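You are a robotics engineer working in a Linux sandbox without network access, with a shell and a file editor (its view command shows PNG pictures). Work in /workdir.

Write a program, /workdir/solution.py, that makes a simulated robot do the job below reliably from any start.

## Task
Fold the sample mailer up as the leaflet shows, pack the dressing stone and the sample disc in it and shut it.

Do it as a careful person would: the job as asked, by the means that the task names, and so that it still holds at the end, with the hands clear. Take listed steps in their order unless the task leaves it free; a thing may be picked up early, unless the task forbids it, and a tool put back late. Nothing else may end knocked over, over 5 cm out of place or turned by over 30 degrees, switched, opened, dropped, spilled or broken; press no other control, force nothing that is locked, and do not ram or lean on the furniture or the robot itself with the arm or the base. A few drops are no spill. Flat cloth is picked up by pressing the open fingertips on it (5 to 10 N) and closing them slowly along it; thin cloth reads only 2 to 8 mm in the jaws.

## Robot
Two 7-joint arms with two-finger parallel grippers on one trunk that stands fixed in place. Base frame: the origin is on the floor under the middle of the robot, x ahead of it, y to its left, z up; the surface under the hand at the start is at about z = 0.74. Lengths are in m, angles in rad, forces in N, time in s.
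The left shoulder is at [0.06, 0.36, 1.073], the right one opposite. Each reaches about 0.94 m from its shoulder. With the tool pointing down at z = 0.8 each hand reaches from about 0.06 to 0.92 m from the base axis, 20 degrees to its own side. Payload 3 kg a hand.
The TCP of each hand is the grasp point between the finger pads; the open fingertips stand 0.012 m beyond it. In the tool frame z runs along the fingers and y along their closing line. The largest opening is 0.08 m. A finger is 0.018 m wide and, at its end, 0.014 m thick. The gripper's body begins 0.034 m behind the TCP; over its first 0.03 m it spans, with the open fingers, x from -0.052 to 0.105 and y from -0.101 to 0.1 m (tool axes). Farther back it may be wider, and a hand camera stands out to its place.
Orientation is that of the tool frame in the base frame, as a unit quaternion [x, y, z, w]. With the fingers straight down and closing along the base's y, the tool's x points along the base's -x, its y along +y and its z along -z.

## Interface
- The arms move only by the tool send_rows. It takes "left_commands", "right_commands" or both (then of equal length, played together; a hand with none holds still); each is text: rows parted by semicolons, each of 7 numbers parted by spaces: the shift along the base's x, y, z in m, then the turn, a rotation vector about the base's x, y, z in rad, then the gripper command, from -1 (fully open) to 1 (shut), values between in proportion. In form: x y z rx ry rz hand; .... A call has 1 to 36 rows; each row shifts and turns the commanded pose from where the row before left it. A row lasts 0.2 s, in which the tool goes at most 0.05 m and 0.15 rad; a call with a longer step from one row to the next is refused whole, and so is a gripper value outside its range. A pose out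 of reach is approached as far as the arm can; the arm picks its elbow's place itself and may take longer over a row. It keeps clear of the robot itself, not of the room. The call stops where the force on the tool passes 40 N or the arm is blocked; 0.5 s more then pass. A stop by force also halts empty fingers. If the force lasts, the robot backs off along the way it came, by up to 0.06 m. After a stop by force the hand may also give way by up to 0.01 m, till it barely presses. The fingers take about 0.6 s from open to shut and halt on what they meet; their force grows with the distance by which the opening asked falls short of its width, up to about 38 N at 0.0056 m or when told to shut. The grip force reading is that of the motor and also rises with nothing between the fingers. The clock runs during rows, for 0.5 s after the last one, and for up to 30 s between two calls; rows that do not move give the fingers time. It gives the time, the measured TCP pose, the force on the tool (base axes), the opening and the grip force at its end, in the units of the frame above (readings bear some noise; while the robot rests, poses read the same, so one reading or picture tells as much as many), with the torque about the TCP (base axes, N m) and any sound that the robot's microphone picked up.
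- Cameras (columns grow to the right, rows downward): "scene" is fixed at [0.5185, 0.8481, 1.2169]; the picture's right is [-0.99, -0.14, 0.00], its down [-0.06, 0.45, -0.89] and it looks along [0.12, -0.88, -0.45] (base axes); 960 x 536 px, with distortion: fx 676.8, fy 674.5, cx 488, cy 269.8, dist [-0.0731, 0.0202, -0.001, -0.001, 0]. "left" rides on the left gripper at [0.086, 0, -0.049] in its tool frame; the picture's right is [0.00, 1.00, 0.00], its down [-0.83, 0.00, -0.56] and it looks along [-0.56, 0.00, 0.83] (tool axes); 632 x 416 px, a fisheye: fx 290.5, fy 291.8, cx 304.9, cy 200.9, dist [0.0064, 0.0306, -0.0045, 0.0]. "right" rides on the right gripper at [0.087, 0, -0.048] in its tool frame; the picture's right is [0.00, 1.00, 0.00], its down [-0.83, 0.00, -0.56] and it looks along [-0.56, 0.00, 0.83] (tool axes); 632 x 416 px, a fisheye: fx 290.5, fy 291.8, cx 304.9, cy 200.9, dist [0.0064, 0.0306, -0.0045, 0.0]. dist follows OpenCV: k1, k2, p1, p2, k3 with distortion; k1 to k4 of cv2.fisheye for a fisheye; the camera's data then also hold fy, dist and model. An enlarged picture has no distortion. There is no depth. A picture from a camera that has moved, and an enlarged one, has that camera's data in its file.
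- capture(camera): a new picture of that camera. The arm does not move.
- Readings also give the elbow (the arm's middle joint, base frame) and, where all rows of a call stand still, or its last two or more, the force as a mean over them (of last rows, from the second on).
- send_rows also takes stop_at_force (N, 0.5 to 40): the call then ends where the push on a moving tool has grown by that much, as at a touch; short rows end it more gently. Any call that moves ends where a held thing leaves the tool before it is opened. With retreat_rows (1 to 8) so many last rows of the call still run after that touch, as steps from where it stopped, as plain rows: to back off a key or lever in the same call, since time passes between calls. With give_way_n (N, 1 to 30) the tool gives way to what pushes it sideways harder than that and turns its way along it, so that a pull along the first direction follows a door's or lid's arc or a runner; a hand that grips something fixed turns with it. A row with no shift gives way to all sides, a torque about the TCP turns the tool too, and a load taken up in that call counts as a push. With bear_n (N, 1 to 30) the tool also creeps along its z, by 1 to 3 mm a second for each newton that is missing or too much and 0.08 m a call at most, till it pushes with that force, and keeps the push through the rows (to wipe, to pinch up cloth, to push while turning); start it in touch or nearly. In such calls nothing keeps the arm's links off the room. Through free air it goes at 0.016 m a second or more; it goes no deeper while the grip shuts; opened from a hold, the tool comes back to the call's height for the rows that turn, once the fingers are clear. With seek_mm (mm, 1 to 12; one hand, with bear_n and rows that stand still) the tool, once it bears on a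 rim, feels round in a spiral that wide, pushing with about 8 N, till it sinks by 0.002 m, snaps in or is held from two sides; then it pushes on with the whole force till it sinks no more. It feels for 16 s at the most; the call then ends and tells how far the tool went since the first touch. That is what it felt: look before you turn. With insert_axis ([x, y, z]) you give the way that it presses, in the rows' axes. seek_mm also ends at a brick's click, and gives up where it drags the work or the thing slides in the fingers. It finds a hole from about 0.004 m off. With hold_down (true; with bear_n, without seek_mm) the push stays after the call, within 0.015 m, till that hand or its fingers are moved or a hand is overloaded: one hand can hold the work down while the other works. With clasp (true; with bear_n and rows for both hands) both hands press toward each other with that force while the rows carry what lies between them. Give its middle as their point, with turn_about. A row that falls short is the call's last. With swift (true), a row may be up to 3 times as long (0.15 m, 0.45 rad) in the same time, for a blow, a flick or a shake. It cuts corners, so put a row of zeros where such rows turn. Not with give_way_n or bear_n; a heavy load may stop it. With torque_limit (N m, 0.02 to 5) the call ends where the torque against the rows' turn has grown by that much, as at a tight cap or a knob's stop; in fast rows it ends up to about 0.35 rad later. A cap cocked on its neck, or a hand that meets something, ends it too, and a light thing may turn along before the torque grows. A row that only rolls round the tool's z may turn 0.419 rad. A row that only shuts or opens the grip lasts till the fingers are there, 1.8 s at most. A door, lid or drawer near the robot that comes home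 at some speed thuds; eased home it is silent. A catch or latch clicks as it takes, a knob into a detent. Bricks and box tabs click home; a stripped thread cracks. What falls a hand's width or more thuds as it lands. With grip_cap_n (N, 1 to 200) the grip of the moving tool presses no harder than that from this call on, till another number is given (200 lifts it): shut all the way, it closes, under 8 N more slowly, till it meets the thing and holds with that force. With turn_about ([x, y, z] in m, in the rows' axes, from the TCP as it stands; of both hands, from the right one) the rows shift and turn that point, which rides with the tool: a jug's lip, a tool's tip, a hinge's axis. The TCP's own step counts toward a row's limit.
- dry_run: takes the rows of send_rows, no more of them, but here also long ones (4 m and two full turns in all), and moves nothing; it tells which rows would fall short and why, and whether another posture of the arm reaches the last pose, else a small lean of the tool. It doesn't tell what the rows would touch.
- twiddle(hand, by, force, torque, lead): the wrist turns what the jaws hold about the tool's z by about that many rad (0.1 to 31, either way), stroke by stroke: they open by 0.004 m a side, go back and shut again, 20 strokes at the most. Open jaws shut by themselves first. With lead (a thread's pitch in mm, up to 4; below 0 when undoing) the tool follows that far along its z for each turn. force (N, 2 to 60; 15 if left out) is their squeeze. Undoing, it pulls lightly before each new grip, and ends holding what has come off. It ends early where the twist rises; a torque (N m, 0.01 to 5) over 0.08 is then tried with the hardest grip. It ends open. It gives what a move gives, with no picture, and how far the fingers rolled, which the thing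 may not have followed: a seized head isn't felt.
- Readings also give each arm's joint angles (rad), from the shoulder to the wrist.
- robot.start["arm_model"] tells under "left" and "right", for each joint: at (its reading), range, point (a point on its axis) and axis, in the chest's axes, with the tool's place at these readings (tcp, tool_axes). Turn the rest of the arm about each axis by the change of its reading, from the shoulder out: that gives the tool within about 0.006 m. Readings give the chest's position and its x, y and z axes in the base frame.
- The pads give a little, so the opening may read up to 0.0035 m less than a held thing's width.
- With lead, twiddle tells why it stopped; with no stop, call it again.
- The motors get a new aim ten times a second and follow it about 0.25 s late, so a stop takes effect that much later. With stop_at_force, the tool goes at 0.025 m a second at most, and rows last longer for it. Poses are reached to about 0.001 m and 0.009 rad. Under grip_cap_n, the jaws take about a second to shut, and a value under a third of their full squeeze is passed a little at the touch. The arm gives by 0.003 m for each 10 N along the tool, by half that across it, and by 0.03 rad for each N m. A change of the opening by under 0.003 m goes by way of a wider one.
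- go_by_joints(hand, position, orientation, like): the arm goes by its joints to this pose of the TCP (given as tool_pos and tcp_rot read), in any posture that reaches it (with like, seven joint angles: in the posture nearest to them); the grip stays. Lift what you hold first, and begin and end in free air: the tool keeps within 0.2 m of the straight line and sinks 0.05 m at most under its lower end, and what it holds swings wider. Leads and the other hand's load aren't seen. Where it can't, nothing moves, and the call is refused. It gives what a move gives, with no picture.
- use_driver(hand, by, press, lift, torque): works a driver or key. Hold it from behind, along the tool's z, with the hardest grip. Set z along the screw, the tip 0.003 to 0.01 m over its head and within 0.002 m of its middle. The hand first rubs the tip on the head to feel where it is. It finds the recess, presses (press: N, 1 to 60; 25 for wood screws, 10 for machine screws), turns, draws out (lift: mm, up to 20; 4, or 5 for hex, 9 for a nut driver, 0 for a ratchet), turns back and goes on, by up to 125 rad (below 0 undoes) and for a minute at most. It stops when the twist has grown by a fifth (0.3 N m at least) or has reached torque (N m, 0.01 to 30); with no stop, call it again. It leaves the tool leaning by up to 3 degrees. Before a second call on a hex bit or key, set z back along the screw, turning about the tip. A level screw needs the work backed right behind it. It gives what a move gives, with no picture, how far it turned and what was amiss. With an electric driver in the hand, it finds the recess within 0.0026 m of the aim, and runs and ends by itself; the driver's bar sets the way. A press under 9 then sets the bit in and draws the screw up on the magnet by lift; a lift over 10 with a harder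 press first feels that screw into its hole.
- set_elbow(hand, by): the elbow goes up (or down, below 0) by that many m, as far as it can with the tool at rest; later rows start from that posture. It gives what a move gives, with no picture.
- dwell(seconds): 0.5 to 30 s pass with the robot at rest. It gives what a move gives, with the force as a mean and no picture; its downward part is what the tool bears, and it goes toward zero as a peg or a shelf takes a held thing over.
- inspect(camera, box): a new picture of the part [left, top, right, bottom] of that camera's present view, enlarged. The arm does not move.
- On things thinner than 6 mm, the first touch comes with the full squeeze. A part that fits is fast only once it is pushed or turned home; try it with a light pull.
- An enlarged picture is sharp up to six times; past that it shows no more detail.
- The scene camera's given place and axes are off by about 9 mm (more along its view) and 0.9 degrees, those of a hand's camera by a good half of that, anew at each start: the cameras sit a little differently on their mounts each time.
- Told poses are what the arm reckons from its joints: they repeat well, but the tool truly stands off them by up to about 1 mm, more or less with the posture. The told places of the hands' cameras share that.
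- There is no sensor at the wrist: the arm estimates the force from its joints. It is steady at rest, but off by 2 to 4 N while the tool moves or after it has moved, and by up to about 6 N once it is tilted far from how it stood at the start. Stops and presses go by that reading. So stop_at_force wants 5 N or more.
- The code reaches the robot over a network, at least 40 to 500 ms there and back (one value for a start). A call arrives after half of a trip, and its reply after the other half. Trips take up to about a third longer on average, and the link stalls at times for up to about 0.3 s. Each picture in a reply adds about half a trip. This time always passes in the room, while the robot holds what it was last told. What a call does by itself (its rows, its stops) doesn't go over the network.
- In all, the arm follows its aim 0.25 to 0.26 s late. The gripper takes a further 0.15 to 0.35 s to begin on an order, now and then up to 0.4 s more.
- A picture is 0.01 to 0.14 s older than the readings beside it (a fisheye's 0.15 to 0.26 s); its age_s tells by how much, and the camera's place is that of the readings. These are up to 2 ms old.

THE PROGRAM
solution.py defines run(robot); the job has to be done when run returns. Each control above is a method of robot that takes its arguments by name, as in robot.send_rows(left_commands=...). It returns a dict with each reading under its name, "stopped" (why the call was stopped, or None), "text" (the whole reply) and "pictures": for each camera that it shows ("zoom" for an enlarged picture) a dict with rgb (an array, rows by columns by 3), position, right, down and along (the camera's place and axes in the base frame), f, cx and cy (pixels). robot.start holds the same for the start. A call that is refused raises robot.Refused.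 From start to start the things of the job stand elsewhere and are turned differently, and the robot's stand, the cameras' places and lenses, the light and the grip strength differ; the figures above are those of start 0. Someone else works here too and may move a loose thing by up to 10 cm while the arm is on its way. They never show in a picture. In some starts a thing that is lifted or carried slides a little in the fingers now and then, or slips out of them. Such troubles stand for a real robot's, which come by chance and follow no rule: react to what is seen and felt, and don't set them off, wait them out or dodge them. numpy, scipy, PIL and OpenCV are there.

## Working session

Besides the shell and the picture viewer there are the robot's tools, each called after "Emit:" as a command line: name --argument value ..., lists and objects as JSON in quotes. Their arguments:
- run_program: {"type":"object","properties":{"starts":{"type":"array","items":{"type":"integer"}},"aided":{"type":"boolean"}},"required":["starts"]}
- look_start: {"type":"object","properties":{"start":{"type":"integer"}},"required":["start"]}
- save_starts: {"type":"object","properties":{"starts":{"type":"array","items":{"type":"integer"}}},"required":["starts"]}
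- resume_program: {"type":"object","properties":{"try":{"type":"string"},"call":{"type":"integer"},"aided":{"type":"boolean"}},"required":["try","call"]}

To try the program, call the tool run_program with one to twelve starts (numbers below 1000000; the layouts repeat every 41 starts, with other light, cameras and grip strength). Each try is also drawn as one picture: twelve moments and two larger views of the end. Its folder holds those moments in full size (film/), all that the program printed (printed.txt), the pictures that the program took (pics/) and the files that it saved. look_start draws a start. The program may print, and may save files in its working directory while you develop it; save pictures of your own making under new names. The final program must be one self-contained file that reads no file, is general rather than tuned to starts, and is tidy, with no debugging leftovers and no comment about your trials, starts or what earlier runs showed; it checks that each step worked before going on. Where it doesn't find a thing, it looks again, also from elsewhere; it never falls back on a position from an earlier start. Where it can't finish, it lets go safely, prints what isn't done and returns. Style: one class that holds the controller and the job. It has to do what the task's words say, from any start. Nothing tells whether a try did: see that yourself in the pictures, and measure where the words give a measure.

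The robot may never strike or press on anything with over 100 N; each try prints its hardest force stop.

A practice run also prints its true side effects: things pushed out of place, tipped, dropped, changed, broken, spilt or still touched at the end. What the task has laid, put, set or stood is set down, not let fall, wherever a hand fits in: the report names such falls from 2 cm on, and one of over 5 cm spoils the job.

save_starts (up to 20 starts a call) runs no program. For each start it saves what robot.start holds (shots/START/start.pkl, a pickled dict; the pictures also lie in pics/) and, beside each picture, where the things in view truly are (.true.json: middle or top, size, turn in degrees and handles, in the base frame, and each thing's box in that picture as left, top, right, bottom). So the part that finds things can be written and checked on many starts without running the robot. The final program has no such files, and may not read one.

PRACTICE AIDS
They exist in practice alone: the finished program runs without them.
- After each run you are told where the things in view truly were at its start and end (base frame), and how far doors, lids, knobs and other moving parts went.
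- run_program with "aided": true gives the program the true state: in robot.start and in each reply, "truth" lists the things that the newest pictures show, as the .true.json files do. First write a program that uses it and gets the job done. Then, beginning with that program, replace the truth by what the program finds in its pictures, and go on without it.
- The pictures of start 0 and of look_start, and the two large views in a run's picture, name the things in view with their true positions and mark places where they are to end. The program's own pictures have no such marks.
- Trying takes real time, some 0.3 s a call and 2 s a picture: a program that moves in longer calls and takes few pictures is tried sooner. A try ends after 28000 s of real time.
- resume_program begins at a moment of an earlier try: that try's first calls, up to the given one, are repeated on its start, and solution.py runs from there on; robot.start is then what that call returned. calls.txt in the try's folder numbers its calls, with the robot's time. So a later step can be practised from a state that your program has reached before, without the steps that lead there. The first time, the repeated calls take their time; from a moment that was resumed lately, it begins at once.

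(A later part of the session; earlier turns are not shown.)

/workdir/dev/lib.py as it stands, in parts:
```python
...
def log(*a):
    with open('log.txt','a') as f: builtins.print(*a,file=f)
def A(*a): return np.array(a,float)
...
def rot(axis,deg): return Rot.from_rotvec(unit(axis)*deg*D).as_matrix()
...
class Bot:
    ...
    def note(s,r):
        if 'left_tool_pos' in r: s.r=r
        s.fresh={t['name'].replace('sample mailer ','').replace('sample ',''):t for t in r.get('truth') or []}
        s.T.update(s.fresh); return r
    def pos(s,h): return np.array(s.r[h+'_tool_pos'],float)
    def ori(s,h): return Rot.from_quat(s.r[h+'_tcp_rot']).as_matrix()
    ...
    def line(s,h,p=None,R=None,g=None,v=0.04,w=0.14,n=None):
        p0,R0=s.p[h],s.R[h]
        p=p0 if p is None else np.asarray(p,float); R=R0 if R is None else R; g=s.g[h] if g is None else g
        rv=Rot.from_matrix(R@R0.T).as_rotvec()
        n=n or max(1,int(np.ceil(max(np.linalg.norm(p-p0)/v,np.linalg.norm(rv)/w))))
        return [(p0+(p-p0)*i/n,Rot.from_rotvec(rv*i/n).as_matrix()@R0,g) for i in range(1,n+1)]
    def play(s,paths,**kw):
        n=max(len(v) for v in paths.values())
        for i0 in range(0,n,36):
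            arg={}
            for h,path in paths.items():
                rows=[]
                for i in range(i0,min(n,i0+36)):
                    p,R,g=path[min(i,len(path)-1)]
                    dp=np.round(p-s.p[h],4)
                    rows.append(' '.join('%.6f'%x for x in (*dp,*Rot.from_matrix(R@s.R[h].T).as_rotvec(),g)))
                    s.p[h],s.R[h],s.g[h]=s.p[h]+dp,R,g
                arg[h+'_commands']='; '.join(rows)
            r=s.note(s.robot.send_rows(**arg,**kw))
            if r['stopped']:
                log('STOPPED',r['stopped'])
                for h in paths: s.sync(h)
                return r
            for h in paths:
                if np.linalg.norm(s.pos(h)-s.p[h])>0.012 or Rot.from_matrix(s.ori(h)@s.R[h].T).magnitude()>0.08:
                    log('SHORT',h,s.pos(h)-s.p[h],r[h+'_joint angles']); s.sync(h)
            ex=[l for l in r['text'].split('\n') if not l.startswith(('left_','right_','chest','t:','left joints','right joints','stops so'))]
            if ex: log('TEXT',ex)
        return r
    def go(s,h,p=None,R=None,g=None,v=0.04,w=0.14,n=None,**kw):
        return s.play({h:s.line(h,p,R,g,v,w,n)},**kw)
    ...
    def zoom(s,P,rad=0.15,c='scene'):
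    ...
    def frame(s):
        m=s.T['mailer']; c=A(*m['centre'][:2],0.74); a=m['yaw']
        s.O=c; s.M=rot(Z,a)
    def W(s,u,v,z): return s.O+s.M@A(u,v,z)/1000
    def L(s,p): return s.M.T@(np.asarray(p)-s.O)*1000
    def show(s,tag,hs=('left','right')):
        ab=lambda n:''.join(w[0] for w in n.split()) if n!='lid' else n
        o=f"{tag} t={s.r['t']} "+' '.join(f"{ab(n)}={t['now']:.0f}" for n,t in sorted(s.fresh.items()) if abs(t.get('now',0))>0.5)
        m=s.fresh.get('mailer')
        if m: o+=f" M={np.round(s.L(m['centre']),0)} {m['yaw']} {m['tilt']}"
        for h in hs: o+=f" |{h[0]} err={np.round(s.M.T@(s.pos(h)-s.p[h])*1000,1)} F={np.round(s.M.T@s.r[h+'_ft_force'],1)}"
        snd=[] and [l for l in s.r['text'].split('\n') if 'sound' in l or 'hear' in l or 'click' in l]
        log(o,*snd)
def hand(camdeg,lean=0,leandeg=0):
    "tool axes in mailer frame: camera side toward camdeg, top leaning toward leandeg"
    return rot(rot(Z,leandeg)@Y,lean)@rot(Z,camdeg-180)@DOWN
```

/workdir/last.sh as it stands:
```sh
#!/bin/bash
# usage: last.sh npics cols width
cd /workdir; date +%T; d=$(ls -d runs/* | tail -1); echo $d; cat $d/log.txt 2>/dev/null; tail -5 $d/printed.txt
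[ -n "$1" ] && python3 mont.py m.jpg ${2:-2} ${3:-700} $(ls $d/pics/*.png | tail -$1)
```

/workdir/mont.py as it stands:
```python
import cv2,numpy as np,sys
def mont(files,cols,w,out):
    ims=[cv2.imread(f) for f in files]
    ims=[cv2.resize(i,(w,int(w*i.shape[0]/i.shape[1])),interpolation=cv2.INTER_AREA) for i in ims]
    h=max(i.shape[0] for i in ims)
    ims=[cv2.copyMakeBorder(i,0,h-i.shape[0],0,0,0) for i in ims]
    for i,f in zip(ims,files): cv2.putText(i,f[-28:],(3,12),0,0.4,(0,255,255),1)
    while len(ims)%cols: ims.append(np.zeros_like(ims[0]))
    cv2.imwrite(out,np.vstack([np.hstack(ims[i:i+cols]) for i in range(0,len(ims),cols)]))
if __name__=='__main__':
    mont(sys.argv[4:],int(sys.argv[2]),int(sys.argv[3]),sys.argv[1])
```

Emit:
run_program --starts '[24]' --aided true

```text
start 24: the program crashed; ended at 21 s after 8 calls; force stops 1, the hardest at 40 N; side effects: sample box is still touched; sample box back is still touched; picture: runs/012_start24/film.png
truly, at the start (base frame, m): sample mailer middle [0.516, -0.016, 0.741], turned -95.0 degrees; dressing stone middle [0.44, -0.402, 0.748], turned -46.0 degrees; sample mailer inside top [0.52, -0.016, 0.743], turned -95.0 degrees; sample disc middle [0.586, 0.316, 0.748], turned -138.0 degrees; sample mailer right inner wall middle [0.498, -0.206, 0.741], turned to 0.0 degrees (shut 90.0, open 0.0); sample mailer right wall top middle [0.501, -0.173, 0.741], turned to 0.0 degrees (shut 90.0, open 0.0); sample mailer right outer wall middle [0.504, -0.14, 0.741], turned to -0.0 degrees (shut 90.0, open 0.0); sample mailer right back ear middle [0.588, -0.137, 0.741], turned to 0.0 degrees (shut 90.0, open 0.0); sample mailer right front ear middle [0.422, -0.122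, 0.741], turned to -0.0 degrees (shut 90.0, open 0.0); sample mailer left inner wall middle [0.533, 0.174, 0.741], turned to 0.0 degrees (shut 90.0, open 0.0); sample mailer right lid wing middle [0.673, -0.135, 0.741], turned to 0.0 degrees (shut 90.0, open 0.0); sample mailer left wall top middle [0.53, 0.141, 0.741], turned to 0.0 degrees (shut 90.0, open 0.0); sample mailer left outer wall middle [0.527, 0.107, 0.741], turned to -0.0 degrees (shut 90.0, open 0.0); sample mailer back wall middle [0.6, -0.024, 0.741], turned to -0.0 degrees (shut 90.0, open 0.0); sample mailer left back ear middle [0.609, 0.089, 0.741], turned to 0.0 degrees (shut 90.0, open 0.0); sample mailer front wall middle [0.432, -0.008, 0.741], turned to 0.0 degrees (shut 90.0, open 0.0)
truly, at the end (base frame, m): sample mailer middle [0.523, -0.016, 0.741], turned -94.0 degrees; sample mailer inside top [0.527, -0.016, 0.743], turned -94.0 degrees; sample disc middle [0.586, 0.316, 0.748], turned -138.0 degrees; sample mailer left outer wall middle [0.531, 0.108, 0.742], turned to 0.0 degrees (shut 90.0, open 0.0); sample mailer back wall middle [0.607, -0.021, 0.741], turned to -0.0 degrees (shut 90.0, open 0.0); sample mailer left back ear middle [0.613, 0.093, 0.742], turned to 0.1 degrees (shut 90.0, open 0.0); sample mailer front wall middle [0.439, -0.01, 0.742], turned to 0.6 degrees (shut 90.0, open 0.0); sample mailer left wall top middle [0.533, 0.142, 0.742], turned to -0.0 degrees (shut 90.0, open 0.0); sample mailer right front ear middle [0.432, -0.124, 0.742], turned to 0.0 degrees (shut 90.0, open 0.0); sample mailer left front ear middle [0.447, 0.103, 0.742], turned to 0.2 degrees (shut 90.0, open 0.0); sample mailer left inner wall middle [0.535, 0.175, 0.742], turned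 to -0.0 degrees (shut 90.0, open 0.0); sample mailer left lid wing middle [0.697, 0.078, 0.742], turned to 0.1 degrees (shut 90.0, open 0.0); sample mailer lid middle [0.69, -0.026, 0.741], turned to 0.0 degrees (shut 90.0, open 0.0); sample mailer right outer wall middle [0.515, -0.139, 0.742], turned to 0.0 degrees (shut 90.0, open 0.0); sample mailer right back ear middle [0.598, -0.134, 0.742], turned to 0.0 degrees (shut 90.0, open 0.0); sample mailer right wall top middle [0.513, -0.173, 0.742], turned to -0.0 degrees (shut 90.0, open 0.0)
truly, parts that move: sample mailer right inner wall turns from 90 (shut) to 0 (open) degrees: 0 at the start, 0 to 0 on the way, 0 at the end; sample mailer right wall top turns from 90 (shut) to 0 (open) degrees: 0 at the start, 0 to 0 on the way, -0 at the end; sample mailer right outer wall turns from 90 (shut) to 0 (open) degrees: -0 at the start, -0 to -0 on the way, 0 at the end; sample mailer right back ear turns from 90 (shut) to 0 (open) degrees: 0 at the start, 0 to 0 on the way, 0 at the end; sample mailer right front ear turns from 90 (shut) to 0 (open) degrees: -0 at the start, -0 to -0 on the way, 0 at the end; sample mailer left inner wall turns from 90 (shut) to 0 (open) degrees: 0 at the start, 0 to 0 on the way, -0 at the end; sample mailer right lid wing turns from 90 (shut) to 0 (open) degrees: 0 at the start, 0 to 0 on the way, 0 at the end; sample mailer left wall top turns from 90 (shut) to 0 (open) degrees: 0 at the start, 0 to 0 on the way, -0 at the end
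Traceback (most recent call last):
  File "solution.py", line 110, in run
    assert b.T['front wall']['now']>15
           ^^^^^^^^^^^^^^^^^^^^^^^^^^^
AssertionError
```

```bash
/workdir/last.sh 1 1
```

```text
14:41:28
runs/012_start24
down t=7.7  M=[0. 0. 1.] -95.0 0 |l err=[0.2 0.6 7.9] F=[-1.8 -5.5 16.9] |r err=[-0.3 -0.1  0.1] F=[-1.5  0.6  1.3]
STOPPED stopped in row 8 (right hand): the force on the tool passed its limit at 40 N (the readings are from after the stop); the commanded pose is now the measured one
pre t=10.0  M=[0. 0. 2.] -95.0 0 |l err=[0.2 0.7 8.3] F=[ 2.2 -1.5  0. ] |r err=[0. 0. 0.] F=[-1.3 -0.1  0.5]
a20 t=12.9 fw=1 M=[-1.  7.  1.] -94.0 0 |l err=[0.1 0.6 8.3] F=[ 3.  -1.7 -1.8] |r err=[ 0.3 -0.3  0.3] F=[-0.5  0.1 -0.5]
a40 t=15.7 fw=1 M=[-1.  7.  1.] -94.0 0 |l err=[0.1 0.7 8.3] F=[ 3.  -1.6 -1.4] |r err=[-0.2 -0.1  0.1] F=[-1.8  0.3  0.3]
a60 t=18.6 fw=1 M=[-1.  7.  1.] -94.0 0 |l err=[0.1 0.7 8.3] F=[ 2.6 -0.9 -1.3] |r err=[0.5 0.  0.1] F=[-1.4 -1.2 -0.7]
rel t=21.0 fw=1 M=[-1.  7.  1.] -94.0 0 |l err=[0.1 0.7 8.3] F=[ 2.4  0.5 -0.3] |r err=[ 0.  -0.4 -0.2] F=[-0.4  0.5  0.3]
  File "solution.py", line 110, in run
    assert b.T['front wall']['now']>15
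           ^^^^^^^^^^^^^^^^^^^^^^^^^^^
AssertionError
```

```bash
cd /workdir; sed -i "s/log('STOPPED',r\['stopped'\])/log('STOPPED',r['stopped'][:95])/; s/for h in paths: s.sync(h)$/for h in ('left','right'): s.sync(h)/" dev/lib.py; cat > dev/e3.py <<'E'
def run(robot):
    b=Bot(robot); b.frame(); M=b.M
    def pose(P,R,pt,g=1): return (b.W(*(A(*P)-R@A(*pt))),M@R,g)
    H=('right',)
    for name,RR,pt in(('t15',hand(0,15,0),(7,0,12)),('t0',hand(0),(0,0,12)),('ty',hand(0,8,90),(0,-13.5,12))):
        b.go('right',*pose((260,0,30),RR,pt)); b.go('right',*pose((260,0,5),RR,pt),v=0.01); b.show(name,H)
        b.go('right',*pose((260,0,-1),RR,pt),v=0.001); b.show('touch',H)
        b.go('right',*pose((260,8,-1),RR,pt),v=0.001); b.show('slide',H)
        b.go('right',*pose((260,0,30),RR,pt))
    RR=hand(0); pt=(0,0,12)
    b.go('right',*pose((0,0,30),RR,pt,-1)); b.go('right',*pose((0,0,7),RR,pt,-1),v=0.01)
    b.go('right',*pose((0,0,0),RR,pt,-1),v=0.001); b.show('press',H)
    u=0
    for v,du in((0.001,10),(0.003,-30),(0.006,40),(0.012,-60)):
        u+=du; b.go('right',*pose((u,0,0),RR,pt,-1),v=v); b.show('drag %g %d'%(v,u),H)
    b.go('right',*pose((u,0,0),hand(-20),pt,-1),w=0.06); b.show('rot',H)
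    b.go('right',*pose((0,0,0),hand(0),pt,-1),w=0.06,v=0.004); b.show('rot',H)
    b.go('right',*pose((0,0,30),hand(0),pt,-1)); b.frame(); M=b.M
    RR=hand(0,15,0); ptR=(7,-13.5,12)
    b.go('right',*pose((0+20,-122,30),RR,ptR));b.go('right',*pose((20,-122,5),RR,ptR),v=0.01); b.go('right',*pose((20,-122,-1),RR,ptR),v=0.001); b.show('touch',H)
    b.go('right',*pose((20,-122,2),RR,ptR),v=0.001); b.show('up',H)
    for v in(-118,-114,-110,-106): b.go('right',*pose((20,v,2),RR,ptR),v=0.001); b.show('v%d'%v,H)
E
cat dev/lib.py dev/e3.py > solution.py
```

```text
(no output)
```

Emit:
run_program --starts '[24]' --aided true

```text
start 24: the program ran to its end; ended at 60 s after 33 calls; force stops 5, the hardest at 40 N; side effects: none; picture: runs/013_start24/film.png
truly, at the start (base frame, m): sample mailer middle [0.516, -0.016, 0.741], turned -95.0 degrees; dressing stone middle [0.44, -0.402, 0.748], turned -46.0 degrees; sample mailer inside top [0.52, -0.016, 0.743], turned -95.0 degrees; sample disc middle [0.586, 0.316, 0.748], turned -138.0 degrees; sample mailer right inner wall middle [0.498, -0.206, 0.741], turned to 0.0 degrees (shut 90.0, open 0.0); sample mailer right wall top middle [0.501, -0.173, 0.741], turned to 0.0 degrees (shut 90.0, open 0.0); sample mailer right outer wall middle [0.504, -0.14, 0.741], turned to -0.0 degrees (shut 90.0, open 0.0); sample mailer right back ear middle [0.588, -0.137, 0.741], turned to 0.0 degrees (shut 90.0, open 0.0); sample mailer right front ear middle [0.422, -0.122, 0.741], turned to -0.0 degrees (shut 90.0, open 0.0); sample mailer left inner wall middle [0.533, 0.174, 0.741], turned to 0.0 degrees (shut 90.0, open 0.0); sample mailer right lid wing middle [0.673, -0.135, 0.741],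 turned to 0.0 degrees (shut 90.0, open 0.0); sample mailer left wall top middle [0.53, 0.141, 0.741], turned to 0.0 degrees (shut 90.0, open 0.0); sample mailer left outer wall middle [0.527, 0.107, 0.741], turned to -0.0 degrees (shut 90.0, open 0.0); sample mailer back wall middle [0.6, -0.024, 0.741], turned to -0.0 degrees (shut 90.0, open 0.0); sample mailer left back ear middle [0.609, 0.089, 0.741], turned to 0.0 degrees (shut 90.0, open 0.0); sample mailer front wall middle [0.432, -0.008, 0.741], turned to 0.0 degrees (shut 90.0, open 0.0)
truly, at the end (base frame, m): sample mailer middle [0.53, -0.007, 0.742], turned -94.0 degrees; dressing stone middle [0.44, -0.402, 0.748], turned -46.0 degrees; sample mailer inside top [0.534, -0.008, 0.743], turned -94.0 degrees; sample disc middle [0.586, 0.316, 0.748], turned -138.0 degrees; sample mailer front wall middle [0.446, -0.001, 0.742], turned to -0.0 degrees (shut 90.0, open 0.0); sample mailer right front ear middle [0.438, -0.114, 0.742], turned to 0.0 degrees (shut 90.0, open 0.0); sample mailer left front ear middle [0.456, 0.112, 0.742], turned to 0.0 degrees (shut 90.0, open 0.0); sample mailer right outer wall middle [0.52, -0.131, 0.742], turned to 0.0 degrees (shut 90.0, open 0.0); sample mailer left outer wall middle [0.54, 0.116, 0.742], turned to 0.0 degrees (shut 90.0, open 0.0); sample mailer right wall top middle [0.518, -0.165, 0.742], turned to -0.0 degrees (shut 90.0, open 0.0); sample mailer back wall middle [0.614, -0.014, 0.741], turned to 0.0 degrees (shut 90.0, open 0.0); sample mailer left wall top middle [0.542, 0.15, 0.742], turned to 0.0 degrees (shut 90.0, open 0.0); sample mailer right inner wall middle [0.515, -0.198, 0.742], turned to -0.0 degrees (shut 90.0, open 0.0); sample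 mailer right back ear middle [0.604, -0.127, 0.742], turned to 0.1 degrees (shut 90.0, open 0.0); sample mailer left inner wall middle [0.545, 0.183, 0.742], turned to 0.0 degrees (shut 90.0, open 0.0); sample mailer left back ear middle [0.622, 0.099, 0.742], turned to 0.1 degrees (shut 90.0, open 0.0)
truly, parts that move: sample mailer right inner wall turns from 90 (shut) to 0 (open) degrees: 0 at the start, 0 to 0 on the way, -0 at the end; sample mailer right wall top turns from 90 (shut) to 0 (open) degrees: 0 at the start, 0 to 0 on the way, -0 at the end; sample mailer right outer wall turns from 90 (shut) to 0 (open) degrees: -0 at the start, -0 to 0.2 on the way, 0 at the end; sample mailer right back ear turns from 90 (shut) to 0 (open) degrees: 0 at the start, 0 to 0.1 on the way, 0.1 at the end; sample mailer right front ear turns from 90 (shut) to 0 (open) degrees: -0 at the start, -0 to -0 on the way, 0 at the end; sample mailer left inner wall turns from 90 (shut) to 0 (open) degrees: 0 at the start, 0 to 0 on the way, 0 at the end; sample mailer right lid wing turns from 90 (shut) to 0 (open) degrees: 0 at the start, 0 to 0 on the way, 0 at the end; sample mailer left wall top turns from 90 (shut) to 0 (open) degrees: 0 at the start, 0 to 0 on the way, 0 at the end
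```

```bash
/workdir/last.sh
```

```text
14:43:04
runs/013_start24
t15 t=4.3  M=[0. 0. 1.] -95.0 0 |r err=[-0.3 -0.  -0.4] F=[-0.6 -0.8  1.5]
touch t=6.4  M=[0. 0. 1.] -95.0 0 |r err=[-0.3 -0.1  1.7] F=[-1.  -1.9  7.5]
STOPPED stopped in row 5 (right hand): the force on the tool passed its limit at 40 N (the readings are
slide t=8.2  M=[0. 0. 1.] -95.0 0 |r err=[0. 0. 0.] F=[-0.8 -0.1  0.5]
t0 t=11.9  M=[0. 0. 1.] -95.0 0 |r err=[-0.1 -0.1  0.2] F=[-0.5  1.3  1.3]
touch t=14.1  M=[0. 0. 1.] -95.0 0 |r err=[-0.6 -0.3  1.4] F=[-0.6  0.4  3.7]
STOPPED stopped in row 4 (right hand): the force on the tool passed its limit at 40 N (the readings are
slide t=15.7  M=[0. 0. 1.] -95.0 0 |r err=[0. 0. 0.] F=[-2.1 -0.3 -0.1]
ty t=19.2  M=[0. 0. 1.] -95.0 0 |r err=[-0.   0.   0.1] F=[-1.4  0.9  0.1]
touch t=21.5  M=[0. 0. 1.] -95.0 0 |r err=[-0.2  0.3  1.4] F=[-0.4 -1.   5.5]
slide t=23.9  M=[0. 0. 1.] -95.0 0 |r err=[-0.3 -3.5  1.3] F=[-1.9 -8.2  8.9]
press t=31.1  M=[0. 0. 1.] -95.0 0 |r err=[ 0.1 -0.4  3.2] F=[-0.9 -2.1  7.6]
drag 0.001 10 t=34.2  M=[4. 0. 1.] -95.0 0 |r err=[-2.9  0.6  3.3] F=[-5.3 -0.1  8.8]
STOPPED stopped in row 11 (right hand): the force on the tool passed its limit at 40 N (the readings ar
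drag 0.003 -20 t=37.4  M=[-14.   2.   1.] -95.0 0 |r err=[0. 0. 0.] F=[ 0.4 -0.9  4.8]
drag 0.006 20 t=39.7  M=[-0.  3.  1.] -95.0 0 |r err=[-0.3  1.3  3.3] F=[-2.6  0.1  7.2]
STOPPED stopped in row 4 (right hand): the force on the tool passed its limit at 40 N (the readings are
drag 0.012 -40 t=41.2  M=[-13.   4.   1.] -95.0 0 |r err=[0. 0. 0.] F=[ 1.6 -1.4  3.2]
STOPPED stopped in row 6 (right hand): the force on the tool passed its limit at 40 N (the readings are
rot t=43.1  M=[-19.   4.   2.] -96.0 0 |r err=[0. 0. 0.] F=[0.2 0.  2.3]
rot t=45.3  M=[-9.  5.  1.] -95.0 0 |r err=[-1.3 -0.2  3.4] F=[-4.2  0.4  8.8]
touch t=51.6  M=[0. 0. 2.] -95.0 0 |r err=[0.3 0.  1.8] F=[-0.4 -1.5  6.4]
up t=53.3  M=[0. 0. 2.] -95.0 0 |r err=[ 0.4  0.1 -0.1] F=[-1.5 -0.3  0.3]
v-118 t=55.0  M=[0. 0. 2.] -95.0 0 |r err=[-0.1 -0.  -0.4] F=[-0.9 -0.6  0.2]
v-114 t=56.7  M=[-0.  1.  2.] -95.0 0 |r err=[ 0.1  0.7 -0.3] F=[-0.8 -1.  -0.3]
v-110 t=58.3  M=[-0.  4.  2.] -95.0 0 |r err=[-0.2 -0.2 -0.1] F=[-1.  -0.9 -0.6]
v-106 t=60.2  M=[-1.  8.  2.] -94.0 0 |r err=[-0.3 -0.3 -0.1] F=[-1.1 -1.  -0.1]
```

```bash
cd /workdir; sed -i "s/\[:95\]/[:80]/" dev/lib.py; cat > dev/e3.py <<'E'
def run(robot):
    b=Bot(robot); b.frame()
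    def pose(P,R,pt,g=1): return (b.W(*(A(*P)-R@A(*pt))),b.M@R,g)
    H=('right',)
    for lean,z,kw in((20,0.5,{}),(38,0.5,{}),(0,1.5,dict(bear_n=4))):
        b.frame(); log('lean',lean)
        RR=hand(0,lean,180); pt=(-7,0,12)
        b.go('right',*pose((0,0,40),RR,pt,-1)); b.go('right',*pose((0,0,8),RR,pt,-1),v=0.01)
        b.go('right',*pose((0,0,z),RR,pt,-1),v=0.001); b.show('press',H)
        for v,u,w in((0.002,15,0),(0.005,-20,0),(0.005,-20,-30),(0.01,0,0)):
            b.go('right',*pose((u,w,z),RR,pt,-1),v=v,**kw); b.show('drag %g %d %d'%(v,u,w),H)
        b.go('right',*pose((0,0,z),rot(Z,-20)@RR,pt,-1),w=0.06,**kw); b.show('rot',H)
        b.go('right',*pose((0,0,z),RR,pt,-1),w=0.12,**kw); b.show('rot',H)
        b.go('right',*pose((0,0,40),RR,pt,-1))
E
cat dev/lib.py dev/e3.py > solution.py
```

```text
(no output)
```

Emit:
run_program --starts '[24]' --aided true

```text
start 24: the program ran to its end; ended at 59 s after 30 calls; force stops 1, the hardest at 40 N; side effects: none; picture: runs/014_start24/film.png
truly, at the start (base frame, m): sample mailer middle [0.516, -0.016, 0.741], turned -95.0 degrees; dressing stone middle [0.44, -0.402, 0.748], turned -46.0 degrees; sample mailer inside top [0.52, -0.016, 0.743], turned -95.0 degrees; sample disc middle [0.586, 0.316, 0.748], turned -138.0 degrees; sample mailer right inner wall middle [0.498, -0.206, 0.741], turned to 0.0 degrees (shut 90.0, open 0.0); sample mailer right wall top middle [0.501, -0.173, 0.741], turned to 0.0 degrees (shut 90.0, open 0.0); sample mailer right outer wall middle [0.504, -0.14, 0.741], turned to -0.0 degrees (shut 90.0, open 0.0); sample mailer right back ear middle [0.588, -0.137, 0.741], turned to 0.0 degrees (shut 90.0, open 0.0); sample mailer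 right front ear middle [0.422, -0.122, 0.741], turned to -0.0 degrees (shut 90.0, open 0.0); sample mailer left inner wall middle [0.533, 0.174, 0.741], turned to 0.0 degrees (shut 90.0, open 0.0); sample mailer right lid wing middle [0.673, -0.135, 0.741], turned to 0.0 degrees (shut 90.0, open 0.0); sample mailer left wall top middle [0.53, 0.141, 0.741], turned to 0.0 degrees (shut 90.0, open 0.0); sample mailer left outer wall middle [0.527, 0.107, 0.741], turned to -0.0 degrees (shut 90.0, open 0.0); sample mailer back wall middle [0.6, -0.024, 0.741], turned to -0.0 degrees (shut 90.0, open 0.0); sample mailer left back ear middle [0.609, 0.089, 0.741], turned to 0.0 degrees (shut 90.0, open 0.0); sample mailer front wall middle [0.432, -0.008, 0.741], turned to 0.0 degrees (shut 90.0, open 0.0)
truly, at the end (base frame, m): sample mailer middle [0.516, -0.009, 0.742], turned -97.0 degrees; dressing stone middle [0.44, -0.402, 0.748], turned -46.0 degrees; sample mailer inside top [0.52, -0.009, 0.743], turned -97.0 degrees; sample disc middle [0.586, 0.316, 0.748], turned -138.0 degrees; sample mailer back wall middle [0.6, -0.019, 0.742], turned to 0.0 degrees (shut 90.0, open 0.0); sample mailer front wall middle [0.433, 0.002, 0.742], turned to 0.1 degrees (shut 90.0, open 0.0); sample mailer right outer wall middle [0.501, -0.132, 0.742], turned to 0.0 degrees (shut 90.0, open 0.0); sample mailer left outer wall middle [0.532, 0.114, 0.742], turned to 0.0 degrees (shut 90.0, open 0.0); sample mailer right back ear middle [0.584, -0.132, 0.742], turned to 0.1 degrees (shut 90.0, open 0.0); sample mailer right front ear middle [0.42, -0.111, 0.742], turned to 0.1 degrees (shut 90.0, open 0.0); sample mailer left back ear middle [0.613, 0.094, 0.742], turned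 to 0.1 degrees (shut 90.0, open 0.0); sample mailer left front ear middle [0.449, 0.115, 0.742], turned to 0.0 degrees (shut 90.0, open 0.0); sample mailer right wall top middle [0.496, -0.165, 0.742], turned to 0.0 degrees (shut 90.0, open 0.0); sample mailer lid middle [0.683, -0.03, 0.742], turned to -0.0 degrees (shut 90.0, open 0.0); sample mailer left wall top middle [0.537, 0.148, 0.742], turned to 0.0 degrees (shut 90.0, open 0.0); sample mailer right inner wall middle [0.492, -0.198, 0.742], turned to 0.0 degrees (shut 90.0, open 0.0)
truly, parts that move: sample mailer right inner wall turns from 90 (shut) to 0 (open) degrees: 0 at the start, 0 to 0 on the way, 0 at the end; sample mailer right wall top turns from 90 (shut) to 0 (open) degrees: 0 at the start, 0 to 0 on the way, 0 at the end; sample mailer right outer wall turns from 90 (shut) to 0 (open) degrees: -0 at the start, -0 to -0 on the way, 0 at the end; sample mailer right back ear turns from 90 (shut) to 0 (open) degrees: 0 at the start, 0 to 0.1 on the way, 0.1 at the end; sample mailer right front ear turns from 90 (shut) to 0 (open) degrees: -0 at the start, -0 to 0.1 on the way, 0.1 at the end; sample mailer left inner wall turns from 90 (shut) to 0 (open) degrees: 0 at the start, 0 to 0 on the way, 0 at the end; sample mailer right lid wing turns from 90 (shut) to 0 (open) degrees: 0 at the start, 0 to 0 on the way, 0 at the end; sample mailer left wall top turns from 90 (shut) to 0 (open) degrees: 0 at the start, 0 to 0 on the way, 0 at the end
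```

```bash
/workdir/last.sh
```

```text
14:44:41
runs/014_start24
lean 20
press t=7.0  M=[0. 0. 1.] -95.0 0 |r err=[0.2 0.  3.2] F=[ 1.3 -2.   9.1]
drag 0.002 15 0 t=9.4  M=[ 9. -0.  1.] -95.0 0 |r err=[-1.8 -0.1  3.2] F=[-4.3 -1.3  8.5]
drag 0.005 -20 0 t=11.7  M=[-14.   1.   1.] -96.0 0 |r err=[0.9 0.7 3.3] F=[ 4.8 -0.1 11.7]
drag 0.005 -20 -30 t=13.7  M=[-16. -16.   1.] -96.0 0 |r err=[-0.6  0.8  3.3] F=[-0.3  2.5  9.4]
STOPPED stopped in row 4 (right hand): the force on the tool passed its limit at 40 N (t
drag 0.01 0 0 t=15.4  M=[-7. -4.  1.] -95.0 0 |r err=[0. 0. 0.] F=[-1.2 -0.4  3.4]
rot t=17.5  M=[-5.  2.  1.] -98.0 0 |r err=[-2.6 -0.4  3.3] F=[-2.4 -2.7  6.1]
rot t=18.9  M=[-5.  2.  1.] -96.0 0 |r err=[-1.8  0.2  3.4] F=[-1.2  0.3  7.3]
lean 38
press t=25.6  M=[0. 0. 1.] -96.0 0 |r err=[-1.4 -0.7  3.6] F=[ 1.5 -3.1 11.2]
drag 0.002 15 0 t=28.0  M=[10.  1.  1.] -96.0 0 |r err=[-4.1  0.1  4.1] F=[-5.  -0.6  9.4]
drag 0.005 -20 0 t=30.5  M=[-15.   2.   1.] -97.0 0 |r err=[-0.7  0.8  3.6] F=[ 2.9  1.  11.4]
drag 0.005 -20 -30 t=32.8  M=[-16. -18.   1.] -96.0 0 |r err=[-1.9  1.8  4. ] F=[-2.   4.1 11.4]
drag 0.01 0 0 t=34.4  M=[-2.  1.  1.] -96.0 0 |r err=[-3.8 -1.4  3.7] F=[-2.9 -4.9 11. ]
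rot t=36.5  M=[-1.  3.  1.] -99.0 0 |r err=[-2.5  0.5  3.7] F=[-0.5 -1.5 10. ]
rot t=38.0  M=[-0.  3.  1.] -97.0 0 |r err=[-2.5  0.5  3.7] F=[-2.2 -0.9 10.3]
lean 0
press t=45.1  M=[0. 0. 1.] -97.0 0 |r err=[-1.2 -0.7  1.8] F=[ 0.2 -1.1  6.8]
drag 0.002 15 0 t=47.6  M=[4. 0. 1.] -97.0 0 |r err=[-1.5 -0.5  1.9] F=[-2.4 -0.8  3.8]
drag 0.005 -20 0 t=49.9  M=[-4.  1.  1.] -97.0 0 |r err=[-1.3 -0.2  1.7] F=[ 0.4 -0.2  3.3]
drag 0.005 -20 -30 t=52.1  M=[ -5. -10.   1.] -97.0 0 |r err=[-0.8 -0.6  1.8] F=[0.8 3.4 5.2]
drag 0.01 0 0 t=53.8  M=[-2. -5.  1.] -97.0 0 |r err=[-1.3 -0.4  1.8] F=[-0.2 -0.9  2.1]
rot t=55.8  M=[-2. -5.  1.] -98.0 0 |r err=[-0.8 -0.2  1.8] F=[-1.3 -0.7  4.4]
rot t=57.3  M=[-1. -5.  1.] -97.0 0 |r err=[-1.2 -0.3  1.9] F=[-1.7 -1.1  3.9]
```

```bash
cd /workdir
cat >> dev/lib.py <<'E'
class Exp(Bot):
    def pose(b,P,R,pt=(0,0,12),g=1): return (b.W(*(A(*P)-R@A(*pt))),b.M@R,g)
    def to(b,h,P,R,pt=(0,0,12),g=1,v=40,**kw): return b.go(h,*b.pose(P,R,pt,g),v=v/1000,**kw)
    def at(b,h,pt=(0,0,12)): return b.L(b.pos(h)+b.ori(h)@A(*pt)/1000)
    def touch(b,h,u,v,z,R,pt=(0,0,12),g=1,deep=1.5):
        b.to(h,(u,v,z+30),R,pt,g); b.play({h:[b.pose((u,v,zz),R,pt,g) for zz in (z+20,z+12,z+7,*np.linspace(z+4,z-deep,int(5+deep)))]}); return b.at(h,pt)[2]
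def side(R,d): return np.sign(R[:,1]@A(*d))
def gw(w): return 1-w/40
E
cat > dev/e4.py <<'E'
def run(robot):
    b=Exp(robot); b.frame()
    RL=hand(90,28,90); RR=hand(-90,1.5,90); pt=(0,side(RR,Y)*53.5,12); U=-25
    b.play({'left':b.line('left',*b.pose((U,15,60),RL)),'right':b.line('right',*b.pose((U,-122,60),RR,pt,-1))})
    b.touch('left',U,15,3,RL,(7,0,12),deep=5); b.show('hold')
    z=b.touch('right',U,-120,0,RR,pt,-1); b.show('touch %.1f'%z)
    z+=1.2
    b.to('right',(U,-120,z),RR,pt,-1,1); b.show('up')
    b.to('right',(U,-107,z),RR,pt,-1,1); b.show('pre')
    def arc(a,r=53): return b.pose((U,-54-r*np.cos(a*D)-1.5*np.sin(a*D),z+r*np.sin(a*D)),RR,pt,-1)
    for a0 in (0,30,60):
        b.play({'right':[arc(a) for a in range(a0+2,a0+31,2)]}); b.show('a%d'%(a0+30))
    b.zoom(b.W(0,-50,50),0.25)
    b.play({'right':[arc(a) for a in range(85,64,-5)]});b.to('right',(U,-125,45),RR,pt,-1,5); b.show('rel')
    a=b.T['front wall']['now']
    if a<20: return
    b.to('left',(U,100,150),RL); b.to('left',(U,300,200),RL); b.frame()
    def pin(a,g,r=43,d=0): return b.pose((U,-54-r*np.cos(a*D),1.5+r*np.sin(a*D)),rot(X,90-a-d)@hand(-90),g=g)
    b.to('right',(U,-125,110),RR,pt,-1)
    a=max(a,55)
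    b.go('right',*pin(a,gw(50),100)); b.go('right',*pin(a,gw(50)),v=0.01); b.go('right',g=1); b.show('pinch',('right',)); log(b.r['right_width'],b.r['right_grasp_force'])
    for a1 in (110,126):
        b.play({'right':[pin(x,1) for x in np.linspace(a,a1,14)]}); b.show('f%d'%a1,('right',)); log(b.r['right_width'],b.r['right_ft_torque'])
        if a1>120: b.zoom(b.W(0,-50,50),0.25)
        a=a1-30
        b.play({'right':[pin(x,gw(6+(a1-x)*1.5)) for x in np.linspace(a1,a,8)]}); b.note(robot.dwell(seconds=1)); b.show('rel',('right',))
        if a1<120: b.go('right',g=1)
    b.go('right',*pin(a,gw(50),120)); b.note(robot.dwell(seconds=10)); b.show('dw',())
E
cat dev/lib.py dev/e4.py > solution.py
```

```text
(no output)
```

Emit:
run_program --starts '[39]' --aided true

```text
start 39: the program ran to its end; ended at 32 s after 13 calls; force stops 0; side effects: sample box is still touched; picture: runs/015_start39/film.png
truly, at the start (base frame, m): sample mailer middle [0.59, -0.091, 0.741], turned -4.0 degrees; dressing stone middle [0.665, -0.387, 0.748], turned -81.0 degrees; sample mailer inside top [0.59, -0.087, 0.743], turned -4.0 degrees; sample disc middle [0.473, 0.306, 0.748], turned 31.0 degrees; sample mailer tuck flap middle [0.607, 0.155, 0.741], turned to -0.0 degrees (shut 90.0, open 0.0); sample mailer left lid wing middle [0.498, 0.084, 0.741], turned to 0.0 degrees (shut 90.0, open 0.0); sample mailer lid middle [0.602, 0.076, 0.741], turned to -0.0 degrees (shut 90.0, open 0.0); sample mailer left front ear middle [0.471, -0.166, 0.741], turned to -0.0 degrees (shut 90.0, open 0.0); sample mailer front wall middle [0.584, -0.175, 0.741], turned to 0.0 degrees (shut 90.0, open 0.0); sample mailer left back ear middle [0.482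, 0.0, 0.741], turned to 0.0 degrees (shut 90.0, open 0.0); sample mailer back wall middle [0.596, -0.006, 0.741], turned to -0.0 degrees (shut 90.0, open 0.0); sample mailer right lid wing middle [0.706, 0.069, 0.741], turned to 0.0 degrees (shut 90.0, open 0.0); sample mailer right front ear middle [0.698, -0.182, 0.741], turned to -0.0 degrees (shut 90.0, open 0.0); sample mailer left outer wall middle [0.466, -0.082, 0.741], turned to -0.0 degrees (shut 90.0, open 0.0); sample mailer left wall top middle [0.433, -0.08, 0.741], turned to -0.0 degrees (shut 90.0, open 0.0); sample mailer left inner wall middle [0.399, -0.077, 0.741], turned to -0.0 degrees (shut 90.0, open 0.0)
truly, at the end (base frame, m): sample mailer middle [0.591, -0.091, 0.741], turned -4.0 degrees; dressing stone middle [0.665, -0.387, 0.748], turned -81.0 degrees; sample mailer inside top [0.591, -0.087, 0.743], turned -4.0 degrees; sample disc middle [0.473, 0.306, 0.748], turned 31.0 degrees; sample mailer back wall middle [0.597, -0.007, 0.741], turned to 0.0 degrees (shut 90.0, open 0.0); sample mailer left front ear middle [0.472, -0.166, 0.742], turned to 0.0 degrees (shut 90.0, open 0.0); sample mailer left outer wall middle [0.467, -0.083, 0.741], turned to 0.0 degrees (shut 90.0, open 0.0); sample mailer front wall middle [0.585, -0.175, 0.741], turned to 0.0 degrees (shut 90.0, open 0.0); sample mailer left back ear middle [0.483, 0.0, 0.742], turned to 0.0 degrees (shut 90.0, open 0.0); sample mailer left wall top middle [0.433, -0.08, 0.742], turned to -0.0 degrees (shut 90.0, open 0.0); sample mailer right outer wall middle [0.715, -0.1, 0.741], turned to 0.0 degrees (shut 90.0, open 0.0); sample mailer right back ear middle [0.71, -0.016, 0.742], turned to 0.0 degrees (shut 90.0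, open 0.0); sample mailer lid middle [0.603, 0.076, 0.742], turned to -0.0 degrees (shut 90.0, open 0.0); sample mailer left inner wall middle [0.4, -0.078, 0.742], turned to -0.0 degrees (shut 90.0, open 0.0); sample mailer right front ear middle [0.698, -0.182, 0.742], turned to 0.0 degrees (shut 90.0, open 0.0); sample mailer left lid wing middle [0.498, 0.083, 0.741], turned to 0.0 degrees (shut 90.0, open 0.0)
truly, parts that move: sample mailer tuck flap turns from 90 (shut) to 0 (open) degrees: -0 at the start, -0 to -0 on the way, -0 at the end; sample mailer left lid wing turns from 90 (shut) to 0 (open) degrees: 0 at the start, 0 to 0 on the way, 0 at the end; sample mailer lid turns from 90 (shut) to 0 (open) degrees: -0 at the start, -0 to -0 on the way, -0 at the end; sample mailer left front ear turns from 90 (shut) to 0 (open) degrees: -0 at the start, -0 to -0 on the way, 0 at the end; sample mailer front wall turns from 90 (shut) to 0 (open) degrees: 0 at the start, 0 to 0 on the way, 0 at the end; sample mailer left back ear turns from 90 (shut) to 0 (open) degrees: 0 at the start, 0 to 0 on the way, 0 at the end; sample mailer back wall turns from 90 (shut) to 0 (open) degrees: -0 at the start, -0 to -0 on the way, 0 at the end; sample mailer right lid wing turns from 90 (shut) to 0 (open) degrees: 0 at the start, 0 to 0 on the way, 0 at the end
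```

```bash
/workdir/last.sh 2
```

```text
14:50:38
runs/015_start39
hold t=7.5  M=[0. 0. 1.] -4.0 0 |l err=[ 0.2 -0.5  5.9] F=[-3.6  3.3 14.5] |r err=[-0.   0.4  0.5] F=[ 0.1 -1.  -1.4]
touch 3.5 t=10.8  M=[1. 0. 1.] -4.0 0 |l err=[ 0.4 -0.6  5.9] F=[-2.7  3.1 14.2] |r err=[-0.   0.1  4.3] F=[-3.3 -1.5  9.3]
up t=13.0  M=[1. 0. 1.] -4.0 0 |l err=[ 0.5 -0.6  5.9] F=[-3.4  3.3 14.8] |r err=[-0.6  0.2  0.1] F=[ 0.8 -0.8 -1.7]
pre t=16.3  M=[1. 0. 1.] -4.0 0 |l err=[ 0.5 -0.7  5.9] F=[-2.8  2.6 14.1] |r err=[-0.2  0.5  0.6] F=[-0.2 -1.5 -1.6]
a30 t=20.0  M=[1. 0. 1.] -4.0 0 |l err=[ 0.6 -0.7  5.9] F=[-3.2  2.8 14.7] |r err=[-0.3  0.5  0.3] F=[ 1.1 -1.  -1.4]
a60 t=23.7  M=[1. 0. 1.] -4.0 0 |l err=[ 0.6 -0.7  5.9] F=[-3.2  2.4 14.7] |r err=[-0.3  0.3 -0.3] F=[-1.5 -0.  -0.4]
a90 t=27.4  M=[1. 0. 1.] -4.0 0 |l err=[ 0.8 -0.7  5.9] F=[-2.5  2.  14.2] |r err=[-0.2 -0.1 -0.3] F=[ 0.5 -1.3 -1.1]
rel t=32.2  M=[1. 0. 1.] -4.0 0 |l err=[ 0.8 -0.7  5.9] F=[-2.9  2.6 14.4] |r err=[-0.2  0.2  0. ] F=[ 1.6  1.  -1.4]
```

View /workdir/m.jpg

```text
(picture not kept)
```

```bash
cd /workdir; sed -i 's/hand(-90/hand(180/g' dev/e4.py; cat dev/lib.py dev/e4.py > solution.py
```

```text
(no output)
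```

Emit:
run_program --starts '[39]' --aided true

```text
start 39: the program crashed; ended at 55 s after 26 calls; force stops 1, the hardest at 40 N; side effects: sample box front is still touched; picture: runs/016_start39/film.png
truly, at the start (base frame, m): sample mailer middle [0.59, -0.091, 0.741], turned -4.0 degrees; dressing stone middle [0.665, -0.387, 0.748], turned -81.0 degrees; sample mailer inside top [0.59, -0.087, 0.743], turned -4.0 degrees; sample disc middle [0.473, 0.306, 0.748], turned 31.0 degrees; sample mailer tuck flap middle [0.607, 0.155, 0.741], turned to -0.0 degrees (shut 90.0, open 0.0); sample mailer left lid wing middle [0.498, 0.084, 0.741], turned to 0.0 degrees (shut 90.0, open 0.0); sample mailer lid middle [0.602, 0.076, 0.741], turned to -0.0 degrees (shut 90.0, open 0.0); sample mailer left front ear middle [0.471, -0.166, 0.741], turned to -0.0 degrees (shut 90.0, open 0.0); sample mailer front wall middle [0.584, -0.175, 0.741], turned to 0.0 degrees (shut 90.0, open 0.0); sample mailer left back ear middle [0.482, 0.0, 0.741], turned to 0.0 degrees (shut 90.0, open 0.0); sample mailer back wall middle [0.596, -0.006, 0.741], turned to -0.0 degrees (shut 90.0, open 0.0); sample mailer right lid wing middle [0.706, 0.069, 0.741], turned to 0.0 degrees (shut 90.0, open 0.0); sample mailer right front ear middle [0.698, -0.182, 0.741], turned to -0.0 degrees (shut 90.0, open 0.0); sample mailer left outer wall middle [0.466, -0.082, 0.741], turned to -0.0 degrees (shut 90.0, open 0.0); sample mailer left wall top middle [0.433, -0.08, 0.741], turned to -0.0 degrees (shut 90.0, open 0.0); sample mailer left inner wall middle [0.399, -0.077, 0.741], turned to -0.0 degrees (shut 90.0, open 0.0)
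truly, at the end (base frame, m): sample mailer middle [0.594, -0.071, 0.742], turned -4.0 degrees; dressing stone middle [0.665, -0.387, 0.748], turned -81.0 degrees; sample mailer inside top [0.594, -0.067, 0.743], turned -4.0 degrees; sample disc middle [0.473, 0.306, 0.748], turned 31.0 degrees; sample mailer front wall middle [0.59, -0.12, 0.772], turned to 98.0 degrees (shut 90.0, open 0.0); sample mailer left front ear middle [0.477, -0.112, 0.77], turned to 0.0 degrees (shut 90.0, open 0.0); sample mailer left outer wall middle [0.47, -0.061, 0.742], turned to 0.2 degrees (shut 90.0, open 0.0); sample mailer right front ear middle [0.703, -0.129, 0.77], turned to -0.0 degrees (shut 90.0, open 0.0); sample mailer back wall middle [0.6, 0.014, 0.741], turned to 0.1 degrees (shut 90.0, open 0.0); sample mailer left wall top middle [0.436, -0.059, 0.742], turned to 0.0 degrees (shut 90.0, open 0.0); sample mailer right outer wall middle [0.718, -0.08, 0.742], turned to 0.0 degrees (shut 90.0, open 0.0); sample mailer left back ear middle [0.487, 0.021, 0.742], turned to 0.1 degrees (shut 90.0, open 0.0); sample mailer left inner wall middle [0.403, -0.056, 0.742], turned to 0.0 degrees (shut 90.0, open 0.0); sample mailer right back ear middle [0.714, 0.004, 0.742], turned to 0.0 degrees (shut 90.0, open 0.0); sample mailer right wall top middle [0.751, -0.082, 0.742], turned to 0.0 degrees (shut 90.0, open 0.0); sample mailer tuck flap middle [0.613, 0.175, 0.742], turned to -0.0 degrees (shut 90.0, open 0.0)
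truly, parts that move: sample mailer tuck flap turns from 90 (shut) to 0 (open) degrees: -0 at the start, -0 to -0 on the way, -0 at the end; sample mailer left lid wing turns from 90 (shut) to 0 (open) degrees: 0 at the start, 0 to 0 on the way, 0 at the end; sample mailer lid turns from 90 (shut) to 0 (open) degrees: -0 at the start, -0 to -0 on the way, -0 at the end; sample mailer left front ear turns from 90 (shut) to 0 (open) degrees: -0 at the start, -0 to -0 on the way, 0 at the end; sample mailer front wall turns from 90 (shut) to 0 (open) degrees: 0 at the start, 0 to 106.2 on the way, 98 at the end; sample mailer left back ear turns from 90 (shut) to 0 (open) degrees: 0 at the start, 0 to 0.1 on the way, 0.1 at the end; sample mailer back wall turns from 90 (shut) to 0 (open) degrees: -0 at the start, -0 to 0.1 on the way, 0.1 at the end; sample mailer right lid wing turns from 90 (shut) to 0 (open) degrees: 0 at the start, 0 to 0 on the way, -0 at the end
Traceback (most recent call last):
  File "solution.py", line 129, in run
    b.play({'right':[pin(x,gw(6+(a1-x)*1.5)) for x in np.linspace(a1,a,8)]}); b.note(robot.dwell(seconds=1)); b.show('rel',('right',))
    ~~~~~~^^^^^^^^^^^^^^^^^^^^^^^^^^^^^^^^^^^^^^^^^^^^^^^^^^^^^^^^^^^^^^^^^^
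  File "solution.py", line 57, in play
    r=s.note(s.robot.send_rows(**arg,**kw))
             ~~~~~~~~~~~~~~~~~^^^^^^^^^^^^
Refused: row 1 steps farther than a row can; nothing moved
```

```bash
/workdir/last.sh 2
```

```text
14:56:09
runs/016_start39
hold t=7.5  M=[0. 0. 1.] -4.0 0 |l err=[-0.1 -0.7  5.8] F=[-2.4  0.5 14. ] |r err=[-0.5 -0.1  0. ] F=[-0.  -1.1 -1.8]
touch 0.3 t=10.8  M=[0. 0. 1.] -4.0 0 |l err=[-0.1 -0.7  5.8] F=[-2.4  1.  14.6] |r err=[ 0.  -0.2  1.6] F=[-1.1 -0.7  3.2]
up t=12.4  M=[0. 0. 1.] -4.0 0 |l err=[-0.1 -0.7  5.8] F=[-2.7  0.9 14.8] |r err=[-0.3 -0.3  0.2] F=[ 0.8 -0.3 -1.8]
pre t=15.7  M=[1. 3. 1.] -4.0 0 |l err=[0.8 1.3 5.9] F=[-3.   6.3 14.1] |r err=[ 0.1 -4.1  0.5] F=[  1.1 -10.8  -1.8]
a30 t=19.4 fw=25 M=[2. 3. 1.] -4.0 0 |l err=[1.2 1.8 5.9] F=[-2.9  6.8 13.5] |r err=[ 0.1 -4.  -0.5] F=[-0.  -9.4 -1.1]
a60 t=23.1 fw=54 M=[2. 3. 1.] -4.0 0 |l err=[1.3 1.8 5.7] F=[-2.9  7.  13.8] |r err=[ 0.5 -3.5  2.4] F=[  0.3 -10.1   5.2]
a90 t=26.8 fw=85 M=[2. 3. 1.] -4.0 0 |l err=[1.4 1.8 5.7] F=[-2.3  6.3 13.5] |r err=[ 0.9 -0.5  5.4] F=[-0.7 -6.8 11.2]
rel t=31.5 fw=42 M=[2. 3. 1.] -4.0 0 |l err=[1.8 1.  5.7] F=[-1.2  4.6 13.1] |r err=[ 0.  -0.1 -0.3] F=[ 1.2 -0.1 -1.9]
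pinch t=41.6 fw=49 M=[-1.  8.  1.] -4.0 0 |r err=[0.4 0.2 1.5] F=[-1.9  1.6  2.4]
0.0029 28.9
f110 t=45.1 fw=106 M=[-0.  4.  1.] -4.0 0 |r err=[1.4 3.1 6.9] F=[-1.   4.3 14.6]
0.0026 [-0.03, -0.07, -0.18]
rel t=49.6 fw=54 M=[-1. 28.  2.] -5.0 0 |r err=[ 0.2 -0.2 -0.1] F=[ 1.4 -0.5 -0.1]
STOPPED stopped in row 13 (right hand): the force on the tool passed its limit at 40 N (
f126 t=54.6 fw=98 M=[ 1. 19.  2.] -5.0 0 |r err=[0. 0. 0.] F=[1.1 1.4 1.3]
0.0038 [0.0, 0.04, -0.08]
    return self._answer()
           ~~~~~~~~~~~~^^
Refused: row 1 steps farther than a row can; nothing moved
```

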